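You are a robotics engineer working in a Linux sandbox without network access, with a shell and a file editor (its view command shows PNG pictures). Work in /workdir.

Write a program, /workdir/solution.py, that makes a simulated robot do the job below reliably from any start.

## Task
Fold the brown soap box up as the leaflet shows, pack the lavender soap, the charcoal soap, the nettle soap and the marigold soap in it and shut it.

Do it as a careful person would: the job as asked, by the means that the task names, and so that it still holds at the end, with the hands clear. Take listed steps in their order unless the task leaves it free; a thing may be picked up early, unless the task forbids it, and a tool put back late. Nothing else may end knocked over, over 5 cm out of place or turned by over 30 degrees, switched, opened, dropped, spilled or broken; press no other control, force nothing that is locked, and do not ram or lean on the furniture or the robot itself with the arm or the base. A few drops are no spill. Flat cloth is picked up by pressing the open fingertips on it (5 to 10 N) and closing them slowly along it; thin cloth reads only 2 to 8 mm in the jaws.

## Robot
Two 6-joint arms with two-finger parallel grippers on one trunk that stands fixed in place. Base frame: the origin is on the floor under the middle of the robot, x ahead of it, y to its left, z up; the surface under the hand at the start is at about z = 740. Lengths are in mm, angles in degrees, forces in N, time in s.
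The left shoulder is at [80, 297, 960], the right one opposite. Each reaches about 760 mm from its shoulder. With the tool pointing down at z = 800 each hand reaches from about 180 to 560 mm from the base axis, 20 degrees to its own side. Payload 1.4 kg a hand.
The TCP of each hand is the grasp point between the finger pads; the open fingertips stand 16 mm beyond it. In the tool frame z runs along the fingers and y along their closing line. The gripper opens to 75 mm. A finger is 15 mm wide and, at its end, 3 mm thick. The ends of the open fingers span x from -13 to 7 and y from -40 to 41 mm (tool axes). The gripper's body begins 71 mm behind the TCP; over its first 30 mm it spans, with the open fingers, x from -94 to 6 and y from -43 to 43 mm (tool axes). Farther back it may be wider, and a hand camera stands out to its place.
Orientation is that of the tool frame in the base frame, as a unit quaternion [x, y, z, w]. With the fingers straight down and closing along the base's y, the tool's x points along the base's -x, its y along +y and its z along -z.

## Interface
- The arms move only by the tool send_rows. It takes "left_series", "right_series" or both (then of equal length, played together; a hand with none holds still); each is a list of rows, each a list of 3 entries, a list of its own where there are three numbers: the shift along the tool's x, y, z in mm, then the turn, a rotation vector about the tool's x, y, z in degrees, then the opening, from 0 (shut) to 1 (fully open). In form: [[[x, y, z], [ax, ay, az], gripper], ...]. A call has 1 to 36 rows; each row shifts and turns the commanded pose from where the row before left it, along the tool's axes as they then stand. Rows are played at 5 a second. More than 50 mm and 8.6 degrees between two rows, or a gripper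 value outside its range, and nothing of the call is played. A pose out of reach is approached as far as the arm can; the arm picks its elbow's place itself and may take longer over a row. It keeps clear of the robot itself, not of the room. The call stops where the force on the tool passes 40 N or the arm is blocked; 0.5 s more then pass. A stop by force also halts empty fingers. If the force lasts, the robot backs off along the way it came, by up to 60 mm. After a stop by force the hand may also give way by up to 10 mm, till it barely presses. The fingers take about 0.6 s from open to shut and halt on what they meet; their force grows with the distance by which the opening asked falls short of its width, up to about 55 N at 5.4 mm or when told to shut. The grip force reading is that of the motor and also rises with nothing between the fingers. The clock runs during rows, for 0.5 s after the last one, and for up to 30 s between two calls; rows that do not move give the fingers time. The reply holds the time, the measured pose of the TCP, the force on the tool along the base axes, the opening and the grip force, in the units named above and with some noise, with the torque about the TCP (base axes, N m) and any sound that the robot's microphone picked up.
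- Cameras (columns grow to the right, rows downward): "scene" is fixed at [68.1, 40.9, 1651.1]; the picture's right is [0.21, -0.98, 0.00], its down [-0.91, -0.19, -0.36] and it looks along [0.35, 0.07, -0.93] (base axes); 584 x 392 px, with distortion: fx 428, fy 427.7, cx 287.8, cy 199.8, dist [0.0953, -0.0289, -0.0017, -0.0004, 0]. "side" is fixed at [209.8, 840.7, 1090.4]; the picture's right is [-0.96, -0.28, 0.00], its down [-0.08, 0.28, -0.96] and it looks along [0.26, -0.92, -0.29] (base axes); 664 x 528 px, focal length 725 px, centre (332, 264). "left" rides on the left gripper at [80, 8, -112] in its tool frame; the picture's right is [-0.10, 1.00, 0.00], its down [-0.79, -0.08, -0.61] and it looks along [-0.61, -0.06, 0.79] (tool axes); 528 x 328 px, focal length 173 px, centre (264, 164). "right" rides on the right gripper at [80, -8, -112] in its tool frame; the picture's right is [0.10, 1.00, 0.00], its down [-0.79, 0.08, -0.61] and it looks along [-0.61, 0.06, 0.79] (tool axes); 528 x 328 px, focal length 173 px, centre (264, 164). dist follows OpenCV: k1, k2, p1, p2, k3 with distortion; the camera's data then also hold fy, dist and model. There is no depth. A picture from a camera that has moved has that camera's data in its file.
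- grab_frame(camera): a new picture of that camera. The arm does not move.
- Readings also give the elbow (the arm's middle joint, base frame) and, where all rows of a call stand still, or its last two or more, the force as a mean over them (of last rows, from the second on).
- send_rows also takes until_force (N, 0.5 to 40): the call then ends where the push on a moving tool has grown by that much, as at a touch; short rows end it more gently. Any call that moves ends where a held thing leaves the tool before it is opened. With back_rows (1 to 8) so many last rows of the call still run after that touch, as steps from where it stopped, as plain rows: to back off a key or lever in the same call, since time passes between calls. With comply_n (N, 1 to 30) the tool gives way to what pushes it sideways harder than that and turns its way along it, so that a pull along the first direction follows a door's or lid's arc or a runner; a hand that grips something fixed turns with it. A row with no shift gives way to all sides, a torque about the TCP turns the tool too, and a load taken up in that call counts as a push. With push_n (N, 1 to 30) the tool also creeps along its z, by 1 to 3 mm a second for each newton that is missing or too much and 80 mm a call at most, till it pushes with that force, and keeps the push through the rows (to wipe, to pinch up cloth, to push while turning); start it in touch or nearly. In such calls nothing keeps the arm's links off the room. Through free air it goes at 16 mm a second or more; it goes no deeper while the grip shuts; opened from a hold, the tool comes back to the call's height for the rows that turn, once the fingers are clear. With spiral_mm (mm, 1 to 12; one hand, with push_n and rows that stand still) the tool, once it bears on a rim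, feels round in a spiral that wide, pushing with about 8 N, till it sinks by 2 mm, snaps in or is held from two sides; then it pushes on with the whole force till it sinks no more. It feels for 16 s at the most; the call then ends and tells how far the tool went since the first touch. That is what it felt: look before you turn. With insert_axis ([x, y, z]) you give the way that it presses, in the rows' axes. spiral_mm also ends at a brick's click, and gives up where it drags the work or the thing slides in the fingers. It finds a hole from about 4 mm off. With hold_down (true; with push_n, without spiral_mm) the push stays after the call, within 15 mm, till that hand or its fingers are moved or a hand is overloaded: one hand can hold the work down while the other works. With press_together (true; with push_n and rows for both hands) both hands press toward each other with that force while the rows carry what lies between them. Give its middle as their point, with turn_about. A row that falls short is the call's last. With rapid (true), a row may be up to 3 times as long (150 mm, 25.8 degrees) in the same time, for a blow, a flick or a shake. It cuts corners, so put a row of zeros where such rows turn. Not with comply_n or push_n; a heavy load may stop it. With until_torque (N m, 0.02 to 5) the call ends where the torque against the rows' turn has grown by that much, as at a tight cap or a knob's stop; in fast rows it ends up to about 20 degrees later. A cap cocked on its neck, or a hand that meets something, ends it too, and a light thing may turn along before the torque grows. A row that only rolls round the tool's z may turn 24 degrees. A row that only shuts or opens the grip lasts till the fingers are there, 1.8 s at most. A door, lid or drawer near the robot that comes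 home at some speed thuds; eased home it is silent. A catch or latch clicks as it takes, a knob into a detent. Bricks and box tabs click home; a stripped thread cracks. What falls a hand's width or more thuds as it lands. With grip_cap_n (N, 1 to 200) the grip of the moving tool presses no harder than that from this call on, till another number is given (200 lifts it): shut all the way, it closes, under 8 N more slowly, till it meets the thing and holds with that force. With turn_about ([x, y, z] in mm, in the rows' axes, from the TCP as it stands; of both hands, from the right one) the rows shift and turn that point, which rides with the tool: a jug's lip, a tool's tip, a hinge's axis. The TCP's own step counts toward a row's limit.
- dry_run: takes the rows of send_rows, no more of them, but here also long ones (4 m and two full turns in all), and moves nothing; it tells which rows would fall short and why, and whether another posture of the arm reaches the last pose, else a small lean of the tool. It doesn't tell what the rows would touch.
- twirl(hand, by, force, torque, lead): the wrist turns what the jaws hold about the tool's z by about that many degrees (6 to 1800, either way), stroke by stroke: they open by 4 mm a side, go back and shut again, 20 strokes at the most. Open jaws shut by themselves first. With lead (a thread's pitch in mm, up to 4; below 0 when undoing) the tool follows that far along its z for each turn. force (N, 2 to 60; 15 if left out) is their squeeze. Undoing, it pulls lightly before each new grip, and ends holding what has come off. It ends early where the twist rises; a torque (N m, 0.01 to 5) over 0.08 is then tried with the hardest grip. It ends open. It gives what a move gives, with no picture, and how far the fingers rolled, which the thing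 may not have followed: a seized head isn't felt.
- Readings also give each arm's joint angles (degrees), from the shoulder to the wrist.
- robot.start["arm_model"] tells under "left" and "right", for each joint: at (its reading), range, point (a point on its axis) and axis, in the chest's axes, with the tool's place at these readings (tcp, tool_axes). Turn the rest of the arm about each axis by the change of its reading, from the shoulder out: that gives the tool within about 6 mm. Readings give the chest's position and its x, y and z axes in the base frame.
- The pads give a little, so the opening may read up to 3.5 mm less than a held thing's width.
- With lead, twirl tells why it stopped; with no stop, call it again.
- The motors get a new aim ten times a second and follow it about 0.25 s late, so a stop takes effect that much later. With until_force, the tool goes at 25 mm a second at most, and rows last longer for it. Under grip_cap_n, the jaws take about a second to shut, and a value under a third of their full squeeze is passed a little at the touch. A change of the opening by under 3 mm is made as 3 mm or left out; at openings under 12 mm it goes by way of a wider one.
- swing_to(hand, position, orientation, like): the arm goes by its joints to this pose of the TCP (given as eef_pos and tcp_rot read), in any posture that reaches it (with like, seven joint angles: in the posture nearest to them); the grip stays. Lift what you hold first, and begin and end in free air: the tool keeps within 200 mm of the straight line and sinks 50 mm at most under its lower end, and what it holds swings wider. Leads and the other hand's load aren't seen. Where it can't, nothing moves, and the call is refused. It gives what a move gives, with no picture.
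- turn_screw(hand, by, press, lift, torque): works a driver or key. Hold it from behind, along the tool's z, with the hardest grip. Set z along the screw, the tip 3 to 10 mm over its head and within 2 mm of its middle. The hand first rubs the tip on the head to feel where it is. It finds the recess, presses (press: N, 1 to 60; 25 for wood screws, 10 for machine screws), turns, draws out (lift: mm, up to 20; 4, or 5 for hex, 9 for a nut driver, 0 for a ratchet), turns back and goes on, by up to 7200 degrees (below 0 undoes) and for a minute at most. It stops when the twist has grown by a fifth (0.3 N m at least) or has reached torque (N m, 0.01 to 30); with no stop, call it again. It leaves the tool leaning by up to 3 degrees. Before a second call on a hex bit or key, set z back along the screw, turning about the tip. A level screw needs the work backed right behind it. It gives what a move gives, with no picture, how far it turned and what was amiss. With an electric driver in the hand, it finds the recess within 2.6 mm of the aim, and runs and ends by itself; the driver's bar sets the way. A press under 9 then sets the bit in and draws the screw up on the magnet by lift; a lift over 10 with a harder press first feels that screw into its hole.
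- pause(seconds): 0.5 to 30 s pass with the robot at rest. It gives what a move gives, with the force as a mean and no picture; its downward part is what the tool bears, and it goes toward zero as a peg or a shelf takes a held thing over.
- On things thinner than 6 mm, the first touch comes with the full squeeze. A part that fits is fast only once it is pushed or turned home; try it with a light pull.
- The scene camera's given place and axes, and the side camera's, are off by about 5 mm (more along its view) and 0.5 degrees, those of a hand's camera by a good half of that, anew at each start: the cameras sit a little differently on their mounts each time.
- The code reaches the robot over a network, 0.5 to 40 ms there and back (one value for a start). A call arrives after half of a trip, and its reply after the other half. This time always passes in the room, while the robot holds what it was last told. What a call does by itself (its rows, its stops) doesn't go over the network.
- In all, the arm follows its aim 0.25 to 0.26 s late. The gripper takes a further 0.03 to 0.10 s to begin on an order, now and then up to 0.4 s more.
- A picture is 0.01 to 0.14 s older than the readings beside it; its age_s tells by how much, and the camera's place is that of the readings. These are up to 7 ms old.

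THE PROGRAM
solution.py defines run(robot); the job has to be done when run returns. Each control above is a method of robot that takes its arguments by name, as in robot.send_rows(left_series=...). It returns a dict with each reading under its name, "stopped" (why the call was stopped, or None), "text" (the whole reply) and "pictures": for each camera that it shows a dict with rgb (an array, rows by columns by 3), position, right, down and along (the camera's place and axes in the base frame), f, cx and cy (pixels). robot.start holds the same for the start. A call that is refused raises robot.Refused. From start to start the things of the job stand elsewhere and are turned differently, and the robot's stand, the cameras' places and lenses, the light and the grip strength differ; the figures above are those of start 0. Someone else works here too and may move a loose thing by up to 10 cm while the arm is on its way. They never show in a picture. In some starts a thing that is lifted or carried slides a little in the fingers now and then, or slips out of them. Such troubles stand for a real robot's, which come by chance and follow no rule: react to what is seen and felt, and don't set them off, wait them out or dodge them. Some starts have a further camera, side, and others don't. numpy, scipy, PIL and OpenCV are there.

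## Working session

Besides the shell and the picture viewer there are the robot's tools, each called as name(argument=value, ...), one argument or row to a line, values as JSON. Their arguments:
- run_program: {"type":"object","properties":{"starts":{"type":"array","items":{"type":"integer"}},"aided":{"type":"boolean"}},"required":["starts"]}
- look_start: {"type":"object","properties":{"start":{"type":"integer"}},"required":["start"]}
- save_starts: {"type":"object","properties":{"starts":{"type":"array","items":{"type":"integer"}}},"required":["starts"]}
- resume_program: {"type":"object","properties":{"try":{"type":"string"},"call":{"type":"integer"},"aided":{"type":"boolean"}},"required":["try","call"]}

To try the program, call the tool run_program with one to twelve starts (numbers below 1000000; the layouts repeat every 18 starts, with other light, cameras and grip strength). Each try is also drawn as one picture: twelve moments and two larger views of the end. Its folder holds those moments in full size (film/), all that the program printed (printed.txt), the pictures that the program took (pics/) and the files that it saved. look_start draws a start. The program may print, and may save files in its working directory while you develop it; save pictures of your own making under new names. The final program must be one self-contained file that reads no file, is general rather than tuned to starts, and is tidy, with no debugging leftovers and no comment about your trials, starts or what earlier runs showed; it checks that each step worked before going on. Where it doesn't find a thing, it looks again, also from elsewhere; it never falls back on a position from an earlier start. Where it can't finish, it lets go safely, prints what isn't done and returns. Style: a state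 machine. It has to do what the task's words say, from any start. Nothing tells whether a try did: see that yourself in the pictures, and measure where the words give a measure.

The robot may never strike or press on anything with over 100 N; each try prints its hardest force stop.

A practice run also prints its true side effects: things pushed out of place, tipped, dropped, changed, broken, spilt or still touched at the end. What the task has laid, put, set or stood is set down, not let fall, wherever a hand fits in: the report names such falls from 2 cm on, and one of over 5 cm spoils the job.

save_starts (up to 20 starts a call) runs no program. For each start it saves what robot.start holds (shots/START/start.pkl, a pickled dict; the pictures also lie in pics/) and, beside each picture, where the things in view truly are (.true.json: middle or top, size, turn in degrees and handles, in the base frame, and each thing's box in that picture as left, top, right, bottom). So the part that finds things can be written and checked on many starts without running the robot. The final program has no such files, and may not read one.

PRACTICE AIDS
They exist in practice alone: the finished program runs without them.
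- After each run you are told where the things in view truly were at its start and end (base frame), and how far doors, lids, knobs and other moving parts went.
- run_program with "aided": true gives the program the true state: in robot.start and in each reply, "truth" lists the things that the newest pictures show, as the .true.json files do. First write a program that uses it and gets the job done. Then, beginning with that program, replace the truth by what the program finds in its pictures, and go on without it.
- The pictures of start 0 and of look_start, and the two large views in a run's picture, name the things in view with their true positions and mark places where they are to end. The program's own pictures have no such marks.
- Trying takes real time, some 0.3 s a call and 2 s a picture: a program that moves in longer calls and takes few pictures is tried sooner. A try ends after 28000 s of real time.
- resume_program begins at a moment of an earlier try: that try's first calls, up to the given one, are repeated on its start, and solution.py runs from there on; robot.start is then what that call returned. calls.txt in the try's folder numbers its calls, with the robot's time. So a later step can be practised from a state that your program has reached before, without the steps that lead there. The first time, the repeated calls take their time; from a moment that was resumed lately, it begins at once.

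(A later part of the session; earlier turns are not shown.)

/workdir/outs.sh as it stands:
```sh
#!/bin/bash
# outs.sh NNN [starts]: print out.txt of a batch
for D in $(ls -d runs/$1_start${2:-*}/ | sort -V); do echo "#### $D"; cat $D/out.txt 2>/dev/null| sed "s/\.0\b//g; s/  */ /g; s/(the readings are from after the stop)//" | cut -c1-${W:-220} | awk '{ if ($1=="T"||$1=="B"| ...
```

```bash
cd /workdir; for s in 22 28 41; do ./outs.sh 087 $s | tail -25; done
```

```text
 > shift_box 286 395 T 395,2,-0 
 > fold_ear 300 left -1 T 395,6,-1 LFE=83 
 > fold_ear 317 right -1 T 394,1,-0 RFE=83 
 > pry_front 333 T 401,3,-3 ERR T+14
 > pry_front 349 T 408,3,-7 F=27 T=8 
 > knead_front 365 T 407,4,-7 F=43 T=43 
 > shift_box 383 395 T 393,-1,-0 LS=87 
 > roll_front 396
 ! 418 ['heard: click, click'] T 394,-2,1 F=89 T=78 I=100 LFE=90 LBE=90 RS=90 RFE=90 
 > seat_front 426 T 394,-2,1 T=89 I=90 
 > shift_box 441 362 T 361,-2,-0 
 > carry_soap 464 lavender left (282,222,-53) ->(398,40) (0, 180, 0) T 361,-2,-0 
 > carry_soap 497 nettle right (488,-222,1) ->(397,-45) (0, 0, 0)
 l 505 -74,331,175 tip -71,333,175 rot 0,0,0 F 1,1,0 w75 
 r 505 124,-220,11 tip 123,-220,8 rot 0,0,0 F 0,0,0 w0 
## TROUBLE 508 packing the nettle soap is not in the fingers T 361,-2,-0 
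 > carry_soap 529 nettle right (479,-149,2) ->(397,-46) (0, 0, 0) T 361,-2,-0 B=24 RBE=89 
 > carry_soap 561 charcoal left (523,232,-58) ->(338,41) (0, 180, 6) T 361,-2,-0 
 > carry_soap 592 marigold right (407,-320,-82) ->(337,-45) (0, 0, 0) T 361,-2,-0 
 > fold_flap 616 T 364,-0,1 B=38 FL=57 
 > fold_wing 642 left T 364,-0,1 L=25 FL=42 LW=63 
 > fold_wing 667 right T 361,-2,-1 FL=48 RW=61 
 > lower_lid 688 T 359,-2,-2 B=89 L=72 LW=87 RW=88 
 > tuck_flap 706 T 348,-1,-2 L=93 FL=86 
END 732 t 1122.2 real 1598.39 clicks 2
 > tip_tray 240 T 324,-3,-4 B=10 
 > raise_back 262 T 324,-3,-3 B=34 RW=9 
 > shift_box 274 395 T 394,1,-1 
 > fold_ear 290 left -1 T 395,5,-2 LFE=83 
 > fold_ear 307 right -1 T 396,1,-0 RFE=84 
 > pry_front 323 T 401,3,-3 RBE=87 ERR RBE+15
 > pry_front 339 T 408,4,-6 
 > pry_front 355 T 415,5,-9 ERR T+14
 > shift_box 371 395 T 393,-0,-0 T=22 
 > pry_front 389 T 399,1,-4 F=26 T=9 
 > knead_front 405 T 399,2,-4 F=42 T=41 
 > roll_front 424
 ! 444 ['heard: click, click'] T 399,4,-5 F=89 T=79 I=100 LS=90 LFE=90 RS=90 RFE=90 
 > seat_front 452 T 399,4,-5 T=88 I=91 
 > shift_box 468 362 T 362,-0,-0 
 > carry_soap 485 charcoal left (418,207,-22) ->(399,43) (0, 180, 0) T 362,-0,-0 LBE=86 
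 > carry_soap 512 nettle right (448,-214,-42) ->(399,-43) (0, 0, 0) T 362,-0,-0 
 > carry_soap 541 lavender left (292,228,31) ->(338,43) (0, 180, 0) T 362,-0,-0 
 > carry_soap 566 marigold right (313,-323,61) ->(338,-42) (0, 0, 0) T 362,-0,-0 
 > fold_flap 594 T 367,2,1 FL=62 
 > fold_wing 621 left T 367,2,1 L=22 FL=53 LW=63 
 > fold_wing 649 right T 366,2,-0 FL=45 RW=62 
 > lower_lid 672 T 366,2,-0 B=91 L=66 LW=87 RW=87 
 > tuck_flap 690 T 355,6,-0 L=94 FL=96 
END 719 t 1153 real 1587.25 clicks 2
 r 225 186,-100,0 0,2,-2 tip 190,-116,8 rot 1,-2,1 F -1,0,0 w0 
## TROUBLE 228 easing_back stopped in row 7 (right hand): the force on the tool passed 
 ! 235 ['right hand out of reach, : row 3 (row 3: joint 4 at its end (1 is at the shoulder); short by 11 mm and 0 degrees)'] T 364,-12,0 
 > raise_back 243 T 364,-12,0 B=34 RW=8 
 > shift_box 255 443 T 442,-9,0 
 > fold_ear 273 left -1 T 441,-4,0 LFE=82 
 > fold_ear 289 right -1 T 440,-9,1 FL=-16 RFE=83 ERR LW-16
 > pry_front 305 T 447,-11,4 F=21 T=12 FL=0 ERR LW-14
 > knead_front 321 T 446,-12,4 F=37 T=48 
 > roll_front 340
 ! 361 ['heard: click, click'] T 447,-13,5 F=89 T=79 I=100 LS=92 LFE=90 RS=92 RFE=90 ERR FL-14
 > seat_front 369 T 447,-13,5 T=89 I=90 ERR FL-14
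 > shift_box 384 362 T 362,-13,-1 FL=-20 LW=-14 
 > carry_soap 401 lavender left (448,183,68) ->(400,29) (0, 180, 0) T 362,-13,-1 LW=0 
 > carry_soap 428 marigold right (563,-293,52) ->(398,-56) (0, 0, 18) T 362,-13,-1 RBE=88 
 > draw_soap 456 charcoal T 362,-13,-1 
 > draw_soap 472 charcoal T 362,-13,-1 
 > carry_soap 486 charcoal left (531,206,86) ->(339,31) (0, 180, 0) T 362,-13,-1 ERR LW-14
 > carry_soap 512 nettle right (462,-408,-23) ->(338,-55) (0, 0, 0) T 362,-13,-1 ERR LW-14
 > fold_flap 535 T 365,-11,0 FL=61 
 > fold_wing 561 left T 365,-11,0 B=44 L=17 FL=54 LW=62 
 > fold_wing 588 right T 363,-12,-1 B=41 L=25 FL=50 LW=56 RW=62 
 > lower_lid 614 T 363,-12,-1 B=91 L=67 LW=89 RW=89 
 > tuck_flap 633 T 354,-12,0 L=93 FL=88 
END 662 t 1039.8 real 1460.67 clicks 2
```

```bash
cd /workdir; cat src/a_geom.py src/b_arm.py src/e_rig.py
```

```text
import copy
import re

import cv2
import numpy as np
from scipy.ndimage import map_coordinates
from scipy.optimize import least_squares
from scipy.spatial.transform import Rotation

TABLE = 740.0
UP = np.array([0.0, 0.0, 1.0])


class Trouble(Exception):
    """A step did not work."""


# ---------------------------------------------------------------- geometry

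def vec(*values):
    return np.array(values, float)


def sin(degrees):
    return np.sin(np.radians(degrees))


def cos(degrees):
    return np.cos(np.radians(degrees))


def bearing(x, y):
    return np.degrees(np.arctan2(y, x))


def wrap(degrees, period=360.0):
    return (degrees + period / 2) % period - period / 2


def rot(degrees):
    """The matrix of a rotation vector."""
    return cv2.Rodrigues(np.radians(np.array(degrees, float)))[0]


def unrot(matrix):
    return Rotation.from_matrix(matrix).as_rotvec(degrees=True)


def yaw(degrees):
    return rot([0, 0, degrees])


def orient(heading, pitch=0.0, roll=0.0):
    """Tool pointing down, its slanted side (-x) toward the heading.

    The fingertips lead along the heading by pitch, and to its left by roll.
    """
    return yaw(heading) @ rot([0, -pitch, 0]) @ rot([roll, 0, 0]) @ np.diag([-1.0, 1.0, -1.0])


UPPER_ARM, FOREARM, WRIST = 264.0, vec(-60, 0, 245), 74.0
HAND = vec(44, 0, 166.3)
JOINT_LOW = vec(-148, -88, 20, -88, 2, -118)
JOINT_HIGH = vec(173, 118, 175, 88, 178, 118)
JOINT_STIFFNESS = vec(78, 78, 78, 11, 11, 11)  # N m per radian


def shoulder(side):
    """side is 1 for the left arm and -1 for the right one."""
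    return vec(60, 300 * side, 960)


def chain(side, q):
    """The joints' places and axes, and the tool's rotation."""
    R = yaw(-side * q[0])
    places, axes = [shoulder(side), shoulder(side) + R @ [20, 0, 0]], [-side * UP]
    for angle, link in zip(q[1:4], (UP * UPPER_ARM, FOREARM, UP * WRIST)):
        axes.append(R[:, 1])
        R = R @ rot([0, angle, 0])
        places.append(places[-1] + R @ link)
    axes.append(-side * R[:, 0])
    R = R @ rot([side * (90 - q[4]), 0, 0]) @ yaw(-side * q[5])
    return np.array(places + places[-1:]), np.array(axes + [-side * R[:, 2]]), R


def forward(side, q):
    """Joint angles to the pose of the TCP."""
    places, _, R = chain(side, q)
    return places[-1] + R @ HAND, R


def lead(side, q, point, force):
    """How far the soft joints' command must lead for a point of the tool to exert a force."""
    places, axes, R = chain(side, q)
    levers = (places[-1] + R @ (HAND + point) - places) / 1000
    return np.degrees((np.cross(levers, force) * axes).sum(1) / JOINT_STIFFNESS)


def inverse(side, p, R):
    """Joint angles for a pose of the TCP; the elbow is straight where it is too far."""
    w = p - R @ HAND - shoulder(side)
    swing = bearing(w[0], w[1])
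    Q = yaw(-swing) @ R
    z = Q[:, 2]
    dip = bearing(z[0], -z[2])
    out, up = np.hypot(w[0], w[1]) - 20 - WRIST * cos(dip), w[2] + WRIST * sin(dip)
    a, b = UPPER_ARM, np.linalg.norm(FOREARM)
    c = np.clip(np.hypot(out, up), 30, a + b - 1e-6)
    q2 = 90 - bearing(out, up) - np.degrees(np.arccos((a * a + c * c - b * b) / (2 * a * c)))
    q3 = 180 - np.degrees(np.arccos((a * a + b * b - c * c) / (2 * a * b))) + bearing(FOREARM[2], -FOREARM[0])
    x = vec(-sin(dip), 0, -cos(dip))
    spin = bearing(Q[:, 0] @ x, Q[:, 0] @ np.cross(z, x))
    lean = np.degrees(np.arcsin(np.clip(z[1], -1, 1)))
    return vec(-side * swing, q2, q3, dip + 90 - q2 - q3, 90 + side * lean, -side * spin)


def slack(q):
    """Degrees left to the nearest joint stop."""
    return min((q - JOINT_LOW).min(), (JOINT_HIGH - q).min())


# ---------------------------------------------------------------- arms

OPENING = 75.0
TIP = 16.0
ELBOW_BEND = 50.0  # with a straighter elbow the force readings are poor
MOST_LEAD = 86.0  # a command that leads the tool by more counts as blocked
SHELF = 148.0  # x of the robot's own front
HAND_HULL = np.array([(0, 41, 16), (0, -41, 16), (6, 62, -60), (6, -62, -60), (-94, 43, -71), (-94, -43, -71),
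                      (100, 0, -112)], float)


class Aim:
    """A waypoint: where a point of the tool is to be, how the tool is turned, and what it exerts there."""

    def __init__(self, place, R, gap=None, point=(0, 0, TIP), force=(0, 0, 0)):
        self.place, self.R, self.gap = np.array(place, float), R, gap
        self.point, self.force = np.array(point, float), np.array(force, float)
        self.trim = np.zeros(6)

    @property
    def tcp(self):
        return self.place - self.R @ self.point

    def toward(self, other, t):
        here = self.tcp + self.R @ other.point
        aim = Aim(here + (other.place - here) * t, self.R @ rot(unrot(self.R.T @ other.R) * t), other.gap,
                  other.point, self.force + (other.force - self.force) * t)
        return aim.trimmed(self.trim + (other.trim - self.trim) * t)

    def trimmed(self, trim):
        """The same waypoint with the joints' commands offset."""
        aim = Aim(self.place, self.R, self.gap, self.point, self.force)
        aim.trim = trim
        return aim

    def shifted(self, by, gap=None, force=(0, 0, 0)):
        return Aim(self.place + by, self.R, gap, self.point, force)


class Arm:
    """One arm. Poses are true ones: the errors of the readings are taken out."""

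    def __init__(self, name, reply):
        self.name = name
        self.side = 1 if name == "left" else -1
        self.joint_error = np.zeros(6)
        self.base_error = np.zeros(3)
        self.read(reply)
        self.gap = OPENING
        self.sent = self.motor_pose
        self.trail = []  # the commanded poses of the last call
        self.aim = Aim(*self.pose, point=(0, 0, 0))
        picture = reply["pictures"][name]
        p, R = self.motor_pose
        self.eye = R.T @ (np.array(picture["position"]) - p), R.T @ camera_axes(picture)
        self.eye_shift = np.zeros(3)
        self.eye_turn = np.zeros(3)

    def read(self, reply):
        self.motor_pose = (np.array(reply[self.name + "_eef_pos"], float),
                           Rotation.from_quat(reply[self.name + "_tcp_rot"]).as_matrix())
        self.width = reply[self.name + "_width"]
        self.force = np.array(reply[self.name + "_force"], float)

    def true(self, motor_pose):
        p, R = forward(self.side, inverse(self.side, *motor_pose) + self.joint_error)
        return p + self.base_error, R

    def joints(self, p, R):
        return inverse(self.side, p - self.base_error, R) - self.joint_error

    @property
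    def pose(self):
        return self.true(self.motor_pose)

    def target(self, aim):
        """Joint angles for a waypoint; far from the shoulder the tool leans, as little as will do."""
        out = aim.place - shoulder(self.side)
        axis = np.cross(out, UP) / np.hypot(out[0], out[1])

        def leaning(lean):
            R = rot(axis * lean) @ aim.R
            q = self.joints(aim.place - R @ aim.point, R)
            return q, q[3] < JOINT_HIGH[3] - 7 and q[2] > ELBOW_BEND

        low = next((lean for lean in range(0, 70, 4) if leaning(lean)[1]), 70) - 4
        if low < 0:
            return leaning(0)[0]
        for step in (2, 1, 0.5, 0.25, 0.125):
            low += step * (not leaning(low + step)[1])
        return leaning(low + 0.125)[0]

    def command(self, aim):
        q = self.target(aim)
        if not aim.force.any():
            return q + aim.trim
        ahead = lead(self.side, q, aim.point, aim.force)
        far = np.linalg.norm(forward(self.side, q + ahead)[0] - forward(self.side, q)[0])
        return q + ahead * min(1.0, MOST_LEAD / far) + aim.trim

    def point(self, on_tool):
        p, R = self.pose
        return p + R @ on_tool

    def corrected(self, limit):
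        """The trim that takes up what the arm lags behind its aim, worth a push of limit N at the most."""
        aim = self.aim
        trim = aim.trim + self.target(aim) - inverse(self.side, *self.motor_pose)
        return trim * min(1.0, limit / (np.abs(trim / vec(0.4, 0.4, 0.3, 1.3, 1.0, 0.5)).max() + 1e-9))

    def miss(self):
        return np.linalg.norm(self.point(self.aim.point) - self.aim.place)

    def clear(self, q):
        """Whether the hand keeps off the robot's own front with these joint angles."""
        p, R = forward(self.side, q)
        hull = p + HAND_HULL @ R.T
        return ((hull[:, 0] > SHELF + 27) | (hull[:, 2] > 852)).all()

    def stride(self, joints, step, turn):
        """The number of rows that a run of joint angles needs."""
        poses = [forward(self.side, q) for q in joints]
        load = max(max(np.linalg.norm(b[0] - a[0]) / step, np.linalg.norm(unrot(a[1].T @ b[1])) / turn)
                   for a, b in zip(poses, poses[1:]))
        return max(1, int(np.ceil(load * (len(poses) - 1))))

    def rows(self, way, step=40.0, turn=8.0):
        """Rows along straight lines through the waypoints."""
        rows, gap = [], self.gap
        for aim in way:
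            gap = gap if aim.gap is None else aim.gap
            count = self.stride([self.command(self.aim.toward(aim, t)) for t in np.linspace(0, 1, 5)], step, turn)
            rows += [(self.command(self.aim.toward(aim, t)), gap) for t in np.arange(1, count + 1) / count]
            self.aim = aim
        return rows

    def swing_rows(self, way):
        """Rows through the waypoints that move the joints evenly, for free air."""
        rows, q, gap = [], inverse(self.side, *self.sent), self.gap
        for aim in way:
            gap = gap if aim.gap is None else aim.gap
            end = np.clip(self.command(aim), JOINT_LOW + 1, JOINT_HIGH - 1)
            count = self.stride(np.linspace(q, end, 7), 45, 8)
            rows += [(joints, gap) for joints in np.linspace(q, end, count + 1)[1:]]
            q, self.aim = end, aim
        return rows

    def series(self, rows):
        """The rows as send_rows takes them; the arm notes them as sent."""
        series, self.trail = [], []
        for q, self.gap in rows:
            p, R = forward(self.side, np.clip(q, JOINT_LOW + 0.5, JOINT_HIGH - 0.5))
            p0, R0 = self.sent
            shift, spin = R0.T @ (p - p0), unrot(R0.T @ R)
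            shift *= min(1.0, 49.5 / (np.linalg.norm(shift) + 1e-9))
            spin *= min(1.0, 8.5 / (np.linalg.norm(spin) + 1e-9))
            series.append([shift.tolist(), spin.tolist(), float(np.clip(self.gap / OPENING, 0, 1))])
            self.sent = p0 + R0 @ shift, R0 @ rot(spin)
            self.trail.append(self.sent)
        return series

    def camera(self, picture):
        """True place and axes of the hand camera for one of its pictures."""
        R = camera_axes(picture) @ self.eye[1].T
        p, R = self.true((np.array(picture["position"]) - R @ self.eye[0], R))
        return p + R @ (self.eye[0] + self.eye_shift), R @ rot(self.eye_turn) @ self.eye[1]



# ---------------------------------------------------------------- the robot

class Rig:
    """Both arms, the cameras and what is known about the table."""

    def __init__(self, robot):
        self.robot = robot
        self.left, self.right = self.arms = [Arm(name, robot.start) for name in ("left", "right")]
        self.reply = robot.start
        self.clicks = 0
        self.laden = None  # the arm that holds a soap
        self.box = None
        self.unsure = {}  # the folds that have been worked on since the last look, with their ranges
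        self.scene = None  # where the fixed camera truly is
        self.edge = None  # x of the table's near edge
        self.room = None  # the range of x that the flat blank may take up
        self.lane = None  # y of the line that the box is worked on
        self.soaps = {}

    def other(self, arm):
        return self.right if arm is self.left else self.left

    def nearer(self, y):
        return self.left if y > 0 else self.right

    def take(self, reply):
        self.reply = reply
        self.clicks += sum(line.count("click") for line in reply["text"].split("\n") if line.startswith("heard"))
        for arm in self.arms:
            arm.read(reply)

    def send(self, series, options):
        """One call. Card that springs out of the fingers is no trouble: then it gives the row that it stopped in."""
        self.take(self.robot.send_rows(**{arm.name + "_series": rows for arm, rows in series.items()}, **options))
        stopped, short = self.reply["stopped"], re.search(r"out of reach.*?row (\d+)", self.reply["text"])
        for arm in self.arms:
            if stopped:
                arm.sent = arm.motor_pose
            elif short and arm in series:
                arm.sent = arm.trail[min(int(short[1]), len(arm.trail)) - 1]
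        if stopped and "left the tool" in stopped and not self.laden:
            return int(re.search(r"\d+", stopped)[0])
        if stopped or short:
            raise Trouble(stopped or "a pose is out of reach")
        return 0

    def allows(self, arm, *way):
        """Whether the robot finds that the arm can swing through the waypoints from where it is."""
        ghost = copy.copy(arm)
        series = ghost.series(ghost.swing_rows(way)[:36])
        return "every row is in reach" in self.robot.dry_run(**{arm.name + "_series": series})["text"]

    def play(self, plans, again=3, **options):
        """Plays rows for one arm or both; it is trouble if they do not all run."""
        count = max(len(rows) for rows in plans.values())
        plans = {arm: rows + rows[-1:] * (count - len(rows)) for arm, rows in plans.items()}
        for first in range(0, count, 36):
            row = self.send({arm: arm.series(rows[first:first + 36]) for arm, rows in plans.items()}, options)
            if row and not again:
                raise Trouble("the card keeps slipping")
            if row:
                left = {arm: plans[arm][first + row - 1:] if arm in plans else arm.rows([arm.aim]) for arm in self.arms}
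                return self.play({arm: rows[:1] * 2 + rows for arm, rows in left.items()}, again - 1, **options)

    def move(self, arm, *way, step=20.0, turn=8.0, **options):
        self.play({arm: arm.rows(way, step, turn)}, **options)

    def together(self, way, step=20.0):
        """Moves both arms through the waypoints that way(arm) gives."""
        self.play({arm: arm.rows(way(arm), step) for arm in self.arms})

    def trace(self, ways, limit, step=15.0):
        """Goes through waypoints one call each, leaning on the soft joints by up to limit N."""
        for aims in zip(*ways.values()):
            self.play({arm: arm.rows([aim.trimmed(arm.corrected(limit))], step) for arm, aim in zip(ways, aims)})

    def settle(self, *arms, within=2.0):
        """Takes up what the arms fall short of their aims in free air."""
        for _ in range(3):
            ways = {arm: [arm.aim] for arm in arms if arm.miss() > within}
            if ways:
                self.trace(ways, 4.0)

    def grip(self, gap, *arms, **options):
        """Opens or shuts the fingers and waits for them."""
        for arm in arms:
            arm.gap = gap
        if self.send(dict.fromkeys(arms, [[[0, 0, 0], [0, 0, 0], gap / OPENING]] * 2), options):
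            self.play({arm: arm.rows([arm.aim]) * 3 for arm in self.arms})

    def pinch(self, *arms, **options):
        """Shuts the fingers on card."""
        self.grip(0, *arms, **options)
        if not all(0.7 < arm.width < 14 for arm in arms):
            raise Trouble("no card between the fingers")

    def swing(self, ways):
        self.play({arm: arm.swing_rows(way) for arm, way in ways.items()})

    def rest(self, seconds=0.5):
        self.take(self.robot.pause(seconds=seconds))

    def lift(self, *arms, height=130.0):
        """Eases off, rises straight up over the walls, and goes on up away from the other hand."""
        def way(arm):
            z = arm.aim.place[2] - TABLE
            rises = (0, 0), (0, 10), (0, max(20, 58 - z)), (35 * arm.side, max(30, height - z))
            return [arm.aim.shifted(vec(0, aside, rise)) for aside, rise in rises]

        self.play({arm: arm.rows(way(arm), 25) for arm in arms})

    def aside(self, arm):
        return Aim((290, 330 * arm.side, 915), orient(0, 10), OPENING)

    def park(self, *arms):
        self.swing({arm: [self.aside(arm)] for arm in arms or self.arms})

    def nudge(self, steps, gaps, **options):
        """Shifts hands in the base frame from wherever their commands are, whatever comes of it."""
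        series = {arm.name + "_series": [[(arm.motor_pose[1].T @ step).tolist(), [0, 0, 0], gaps[arm] / OPENING]
                                         for step in steps[arm]] for arm in steps}
        self.take(self.robot.send_rows(**series, **options))

    def relax(self):
        """Takes the commands back to where the hands are, so that they lean on nothing."""
        rows = {arm: arm.swing_rows([Aim(*arm.pose, point=(0, 0, 0))]) for arm in self.arms}
        try:
            self.play(rows, again=0)
        except Trouble:
            self.rest()

    def let_go(self):
        """From wherever the hands are: opens them, gets them up and brings their commands back in step."""
        def height(arm):
            return arm.point(vec(0, 0, TIP))[2] - TABLE

        self.relax()
        arm, self.laden = self.laden, None
        if arm and arm.width > 20:
            self.nudge({arm: [-5 * UP] * int(np.clip(height(arm) / 5 - 1, 1, 30))}, {arm: 0}, until_force=7)
        gaps = {arm: min(OPENING, arm.width + 14 * (arm.width > 0.7)) for arm in self.arms}
        self.nudge(dict.fromkeys(self.arms, [0 * UP] * 2), gaps, grip_cap_n=200)
        for attempt in range(10):
            low = sorted((arm for arm in self.arms if height(arm) < 120), key=height, reverse=True)
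            if not low:
                break
            movers = low[attempt // 3 % len(low):][:1] if attempt % 3 == 0 or attempt == 1 else self.arms
            gaps.update({arm: OPENING for arm in movers if attempt and gaps[arm] > 1})
            self.nudge({arm: [vec(0, arm.side * (2 if height(arm) < 48 else 12), 14 * (height(arm) < 170))] * 4
                        for arm in movers}, gaps)
        else:
            raise Trouble("a hand does not come free")
        for arm in sorted(self.arms, key=lambda arm: -arm.side * arm.pose[0][1]):
            aim = self.aside(arm)
            p, R = forward(arm.side, arm.command(aim))
            self.take(self.robot.swing_to(hand=arm.name, position=p.tolist(),
                                          orientation=Rotation.from_matrix(R).as_quat().tolist()))
            if self.reply["stopped"]:
                raise Trouble(self.reply["stopped"])
            arm.sent, arm.aim, arm.gap = (p, R), aim, gaps[arm]

    def picture(self, name):
        return self.robot.grab_frame(camera=name)["pictures"][name]

    def look(self, arm):
        picture = self.picture(arm.name)
        return View(picture, arm.camera(picture))

    def overview(self):
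        return View(self.picture("scene"), self.scene)

    def on_box(self, place, heading=0.0, pitch=0.0, roll=0.0, gap=None, point=(0, 0, TIP), force=(0, 0, 0)):
        """A waypoint given in the box frame."""
        box = self.box
        return Aim(box.at(place), orient(box.heading + heading, pitch, roll), gap, point, yaw(box.heading) @ force)

    def on_panel(self, name, folds, place, R, gap=None, force=(0, 0, 0)):
        """A waypoint given on a panel as it lies in the flat blank, with the box folded so."""
        turn, shift = self.box.frames(folds)[name]
        return Aim(turn @ place + shift, turn @ R, gap, force=yaw(self.box.heading) @ force)

    def fingertip(self, arm):
        """Where the middle between the fingertips is in the box frame."""
        return self.box.local(arm.point(vec(0, 0, TIP)))

    def lookout(self, arm):
        box = self.box
        place = np.clip(box.x, 320, 430), np.clip(box.y, -90, 90) + 125 * arm.side, TABLE + 140
        return Aim(place, orient(-85 * arm.side, 28), OPENING)

    def inspect(self):
        """Looks at the box from both sides and learns its place and folds anew."""
        for _ in range(2):
            before = self.box.pose
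            self.swing({arm: [self.lookout(arm)] for arm in self.arms})
            self.rest()
            views = [self.look(arm) for arm in self.arms]
            self.park()
            track(self.box, views + [self.overview()], self.unsure)
            if np.linalg.norm(self.box.pose - before) < 60:
                break
        self.unsure = {}
```

```bash
cd /workdir; cat src/f_setup.py src/j_main.py
```

```text
# ---------------------------------------------------------------- making ready

CELL = 5.0
XS, YS = np.arange(100, 800, CELL), np.arange(-520, 521, CELL)
SKEW = 11.5  # a blank that lies more askew is turned before it is folded


def survey(rig):
    """Finds the blank, and looks at it from several sides to learn the arms' errors."""
    rig.park()
    rig.scene = None
    scene = rig.overview()
    score, box = find_blank([scene])
    if score < 0.5:
        score, box = find_blank([scene] + [rig.look(arm) for arm in rig.arms])
    if score < 0.4:
        raise Trouble("the blank is not to be seen")
    rig.box = box
    middle = box.at([20, 0, 0])
    sightings = []
    for arm in rig.arms:
        aims = [Aim((np.clip(middle[0] + x, 340, 430), middle[1] * 0.7 + y * arm.side, TABLE + z),
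                    orient(-heading * arm.side, pitch, -roll * arm.side), OPENING, (0, 0, 0))
                for x, y, z, heading, pitch, roll in ((0, 90, 170, 0, 15, 10), (30, 70, 110, 0, 20, 28),
                                                      (0, 20, 110, 35, 5, -15), (-30, 110, 130, 50, 0, 0),
                                                      (-20, 60, 120, 90, 12, 0))]
        pictures = []
        for aim in aims + [rig.lookout(arm)]:
            rig.swing({arm: [aim]})
            rig.rest()
            pictures.append(rig.picture(arm.name))
        rig.park(arm)
        arm.eye_shift = find_eye_shift(arm, pictures)
        for picture in pictures:
            view = View(picture, arm.camera(picture))
            if place_camera(view, box, rough=True):
                sightings.append((arm, picture, (box.local(view.position), yaw(-box.heading) @ view.axes)))
    if min(sum(seer is arm for seer, _, _ in sightings) for arm in rig.arms) < 3:
        raise Trouble("the hand cameras did not make out the blank")
    if calibrate(rig.arms, box, sightings) > 2.5:
        raise Trouble("the pictures of the blank do not agree")
    scene = rig.overview()
    if place_camera(scene, box, rough=False):
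        rig.scene = scene.position, scene.axes
    covered = np.maximum(bare_table(scene), scene.plan(scene.cardness(), XS, YS, TABLE) > 0.5)
    rig.edge = XS[np.flatnonzero((covered[:, abs(YS) < 280].mean(1) < 0.4) & (XS < box.x)).max(initial=0)]
    near = max(SHELF, rig.edge - 40)
    rig.room = near, max(box.outline()[:, 0].max() - 3, near + 455)


def bare_table(view):
    bare = (abs(view.warm) < 0.14) & (abs(view.green) < 0.07) & (view.grey > 0.5)
    return view.plan(bare, XS, YS, TABLE) > 0.5


def stations(rig):
    """x of the box for its back ears, for its front, and for packing and shutting."""
    return min(360, rig.room[1] - BLANK[:, 0].max()), max(395, rig.edge + 178), max(362, rig.edge + 85)


def turning_route(rig, lane):
    """Poses that turn the flat blank lengthwise within the room that there is."""
    box, x, route = rig.box, rig.box.x, []
    for t in np.linspace(0, 1, int(abs(box.heading) / 5) + 2)[1:]:
        ahead = Box(0, 0, box.heading * (1 - t)).outline()[:, 0]
        x = max(min(x, rig.room[1] - ahead.max()), rig.room[0] - ahead.min())
        route.append(Box(x, box.y + (lane - box.y) * t, box.heading * (1 - t)))
    return route


def raster(polygons):
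    image = np.zeros((len(XS), len(YS)), np.uint8)
    for polygon in polygons:
        cells = (polygon[:, 1::-1] - [YS[0], XS[0]]) / CELL
        cv2.fillPoly(image, [np.int32(cells * 16)], 1, shift=4)
    return image > 0


def needed_table(rig, lane):
    """The part of the table that the box and the hands will sweep."""
    def patch(box, u0, u1, v):
        return box.at([(u0, -v, 0), (u0, v, 0), (u1, v, 0), (u1, -v, 0)])

    flat = [rig.box] + (turning_route(rig, lane) if abs(rig.box.heading) > SKEW else [])
    start, places = flat[-1], [Box(x, lane, 0) for x in stations(rig)]
    way = [Box(*(start.pose + (places[0].pose - start.pose) * t)) for t in np.linspace(0, 1, 6)]
    return raster([patch(box, -168, 290, 138) for box in flat[1:]] + [patch(start, -55, 65, 172)]
                  + [patch(box, -168, 290, 128) for box in way + places]
                  + [patch(box, -130, 125, 145) for box in places] + [patch(places[2], 130, 280, 175)])


def in_the_way(rig, lane):
    needed = needed_table(rig, lane)
    return [soap for soap in rig.soaps.values() if (needed & raster([soap.outline()])).any()]


def choose_lane(rig):
    return min(np.arange(-70, 71, 10.0), key=lambda y: abs(y) / 45 + len(in_the_way(rig, y)) + abs(y - rig.box.y) / 300)


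def free_spots(rig, soap):
    """Places on the soap's side of the lane to set it down lengthwise, the handiest first."""
    def roomy(taken, length, width):
        return cv2.dilate(np.uint8(taken), np.ones((int(length / CELL) | 1, int(width / CELL) | 1), np.uint8)) == 0

    own = ~roomy(raster([soap.outline()]), 40, 40)
    others = raster([other.outline() for other in rig.soaps.values() if other.name != soap.name])
    clutter = cv2.medianBlur(np.uint8(~bare_table(rig.overview())), 3) > 0
    free = roomy(clutter & ~own | others, 100, 100) & roomy(needed_table(rig, rig.lane), 86, 64)
    spots = [(XS[i], YS[j]) for i, j in np.argwhere(free)
             if 270 < XS[i] < min(560, rig.room[1] - 30) and (YS[j] - rig.lane) * (soap.y - rig.lane) > 0]
    return sorted(spots, key=lambda p: np.hypot(p[0] - soap.x, p[1] - soap.y) + max(0, abs(p[0] - 400) - 50) * 1.5)


def turn_blank(rig):
    """Drags the flat blank round by up to 30 degrees under a fingertip of each hand."""
    box, route = rig.box, turning_route(rig, rig.lane)[:6]
    spots = np.array([(u, v * side, CARD) for u, v in ((-139, 65), (-92, 110), (92, 110), (190, 101), (266, 55))
                      for side in (1, -1)])
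    places = route[len(route) // 2].at(spots)
    spots = {arm: spots[np.argmax(np.minimum(arm.side * places[:, 1], 200) - 0.7 * abs(places[:, 0] - 400))]
             for arm in rig.arms}

    def aim(arm, pose, height=0, force=(0, 0, 0)):
        return Aim(pose.at(spots[arm]) + height * UP, orient(-45 * arm.side, 12), 0, force=force)

    def dragging(arm, start, end):
        way = end.at(spots[arm]) - start.at(spots[arm])
        return aim(arm, end, 0, 4 * way / max(np.linalg.norm(way), 5) - 7 * UP)

    rig.swing({arm: [aim(arm, box, 60)] for arm in rig.arms})
    rig.together(lambda arm: [aim(arm, box, 12)])
    rig.settle(*rig.arms)
    rig.together(lambda arm: [aim(arm, box, 0, -7 * UP)], 8)
    rig.trace({arm: [dragging(arm, *step) for step in zip([box] + route, route)] for arm in rig.arms}, 4)
    rig.together(lambda arm: [aim(arm, route[-1], 0, -7 * UP)])
    box.x, box.y, box.heading = route[-1].pose
    rig.lift(*rig.arms)


def shift_box(rig, x):
    """Takes the box by a side wall and slides it to its lane, square to the robot."""
    box = rig.box
    arm = rig.nearer(box.y + rig.lane)

    def aim(gap, rise=0):
        return rig.on_box((0, arm.side * SIDE_V, (30 if "front" in box.fixed else 16) + rise), gap=gap)

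    rig.swing({arm: [aim(40, 55)]})
    rig.move(arm, aim(40))
    rig.settle(arm)
    rig.pinch(arm)
    box.x, box.y, box.heading = x, rig.lane, 0.0
    rig.move(arm, aim(0), step=15, turn=4)
    rig.settle(arm, within=1.5)
    rig.grip(26, arm)
    rig.lift(arm)


# ---------------------------------------------------------------- the states
# Each state looks at what is known, does one thing about it and comes round again to check that,
# or names the next state.

def locate_soaps(rig):
    """Finds all four soaps: from above, and where that does not show them, with the hand cameras."""
    found = find_soaps(rig, [rig.overview()])
    for x, y in ((None, None), (400, 230), (470, 120), (330, 120)):
        for arm in rig.arms:
            if len(found) < len(SOAP_NAMES):
                if x:
                    rig.swing({arm: [Aim((x, y * arm.side, TABLE + 190), orient(-25 * arm.side, 35), OPENING)]})
                    rig.rest()
                found = {**find_soaps(rig, [rig.look(arm), rig.overview()]), **found}
                rig.park(arm)
    if len(found) < len(SOAP_NAMES):
        raise Trouble("not all soaps are to be seen")
    rig.soaps = found


def on_station(rig, x):
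    """Whether the box stands at x on its lane; if not, clears the way or takes it there."""
    if (abs(rig.box.pose - (x, rig.lane, 0)) < (16, 22, 6)).all():
        return True
    shift_box(rig, x)
    rig.inspect()
    return False


def surveying(rig):
    survey(rig)
    locate_soaps(rig)
    rig.lane = choose_lane(rig)
    return clearing


def clearing(rig):
    for soap in in_the_way(rig, rig.lane):
        put_aside(rig, soap)
        locate_soaps(rig)
        return clearing
    rig.inspect()
    return turning


def turning(rig):
    if abs(rig.box.heading) <= SKEW:
        return raising_sides
    turn_blank(rig)
    rig.inspect()
    return turning


def raising_sides(rig):
    for arm in rig.arms:
        if rig.box.folds[arm.name + " side"] < 76:
            raise_side(rig, arm)
            rig.inspect()
            return raising_sides
    return folding_back_ears


def folding_back_ears(rig):
    for arm in rig.arms:
        if rig.box.folds[arm.name + " back ear"] < 78:
            if on_station(rig, stations(rig)[0]):
                fold_ear(rig, arm, 1)
                rig.inspect()
            return folding_back_ears
    return easing_back


def easing_back(rig):
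    if lid_rise(rig.box) > 26:
        return folding_front_ears
    if lid_rise(rig.box) > 6:
        raise_back(rig)
    else:
        tip_tray(rig)
    rig.inspect()
    return easing_back


def folding_front_ears(rig):
    for arm in rig.arms:
        if rig.box.folds[arm.name + " front ear"] < 72:
            if on_station(rig, stations(rig)[1]):
                fold_ear(rig, arm, -1)
                rig.inspect()
            return folding_front_ears
    return raising_front


def raising_front(rig):
    if not on_station(rig, stations(rig)[1]):
        return raising_front
    if sum(front_folds(rig.box)) < 38:
        pry_front(rig)
        rig.inspect()
    if sum(front_folds(rig.box)) < 25:
        return raising_front
    knead_front(rig)
    rig.inspect()
    return rolling_front


def rolling_front(rig):
    if front_is_locked(rig.box):
        return seating_front
    front, bend = front_folds(rig.box)
    if front < 29 or bend < 22:
        return raising_front
    if on_station(rig, stations(rig)[1]):
        roll_front(rig)
        rig.inspect()
    return rolling_front


def seating_front(rig):
    seat_front(rig)
    rig.inspect()
    if not front_is_locked(rig.box):
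        return rolling_front
    tray = [name for name in PANELS if name.split()[-1] in ("front", "top", "inner", "side", "ear")]
    rig.box.folds.update(dict.fromkeys(tray, 89.5))
    rig.box.fixed.update(tray)
    return packing


def packing(rig):
    if not on_station(rig, stations(rig)[2]):
        return packing
    locate_soaps(rig)
    loose = [soap for soap in rig.soaps.values() if not is_packed(rig, soap)]
    if not loose:
        return folding_flap
    pack_soap(rig, min(loose, key=lambda soap: np.hypot(soap.x - rig.box.x, soap.y - rig.box.y)))
    rig.inspect()
    return packing


def folding_flap(rig):
    if rig.box.folds["flap"] > 42:
        return folding_wings
    if on_station(rig, stations(rig)[2]):
        fold_flap(rig)
        rig.inspect()
    return folding_flap


def folding_wings(rig):
    for arm in rig.arms:
        if rig.box.folds[arm.name + " wing"] < 45:
            if on_station(rig, stations(rig)[2]):
                fold_wing(rig, arm)
                rig.inspect()
            return folding_wings
    return lowering_lid


def lowering_lid(rig):
    if lid_slope(rig.box) < 32:
        return tucking
    if on_station(rig, stations(rig)[2]):
        lower_lid(rig)
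        rig.inspect()
    return lowering_lid


def tucking(rig):
    slope, inside = lid_slope(rig.box), flap_edge(rig.box)[0] > -70 and lid_slope(rig.box) < 13
    if slope > 32:
        return lowering_lid
    if inside and slope < 3:
        return None
    if inside:
        press_lid(rig)
    elif slope < 17.5:
        lift_lid(rig)
    else:
        tuck_flap(rig)
    rig.inspect()
    return tucking


def recover(rig):
    """After a step has gone wrong: lets go, and looks at what has become of the box."""
    for _ in range(2):
        try:
            rig.let_go()
            if rig.lane is not None:
                rig.inspect()
            return
        except (Trouble, rig.robot.Refused) as trouble:
            print("while letting go:", trouble)


def run(robot):
    rig, state, visits = Rig(robot), surveying, {}
    while state:
        visits[state] = visits.get(state, 0) + 1
        if visits[state] > (14 if state in (clearing, packing) else 8):
            print("Not done: gave up while %s." % state.__name__.replace("_", " "))
            return
        try:
            state = state(rig)
        except (Trouble, robot.Refused) as trouble:
            print("%s: %s" % (state.__name__.replace("_", " "), trouble))
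            recover(rig)
    print("The box is folded, packed and shut.")
```

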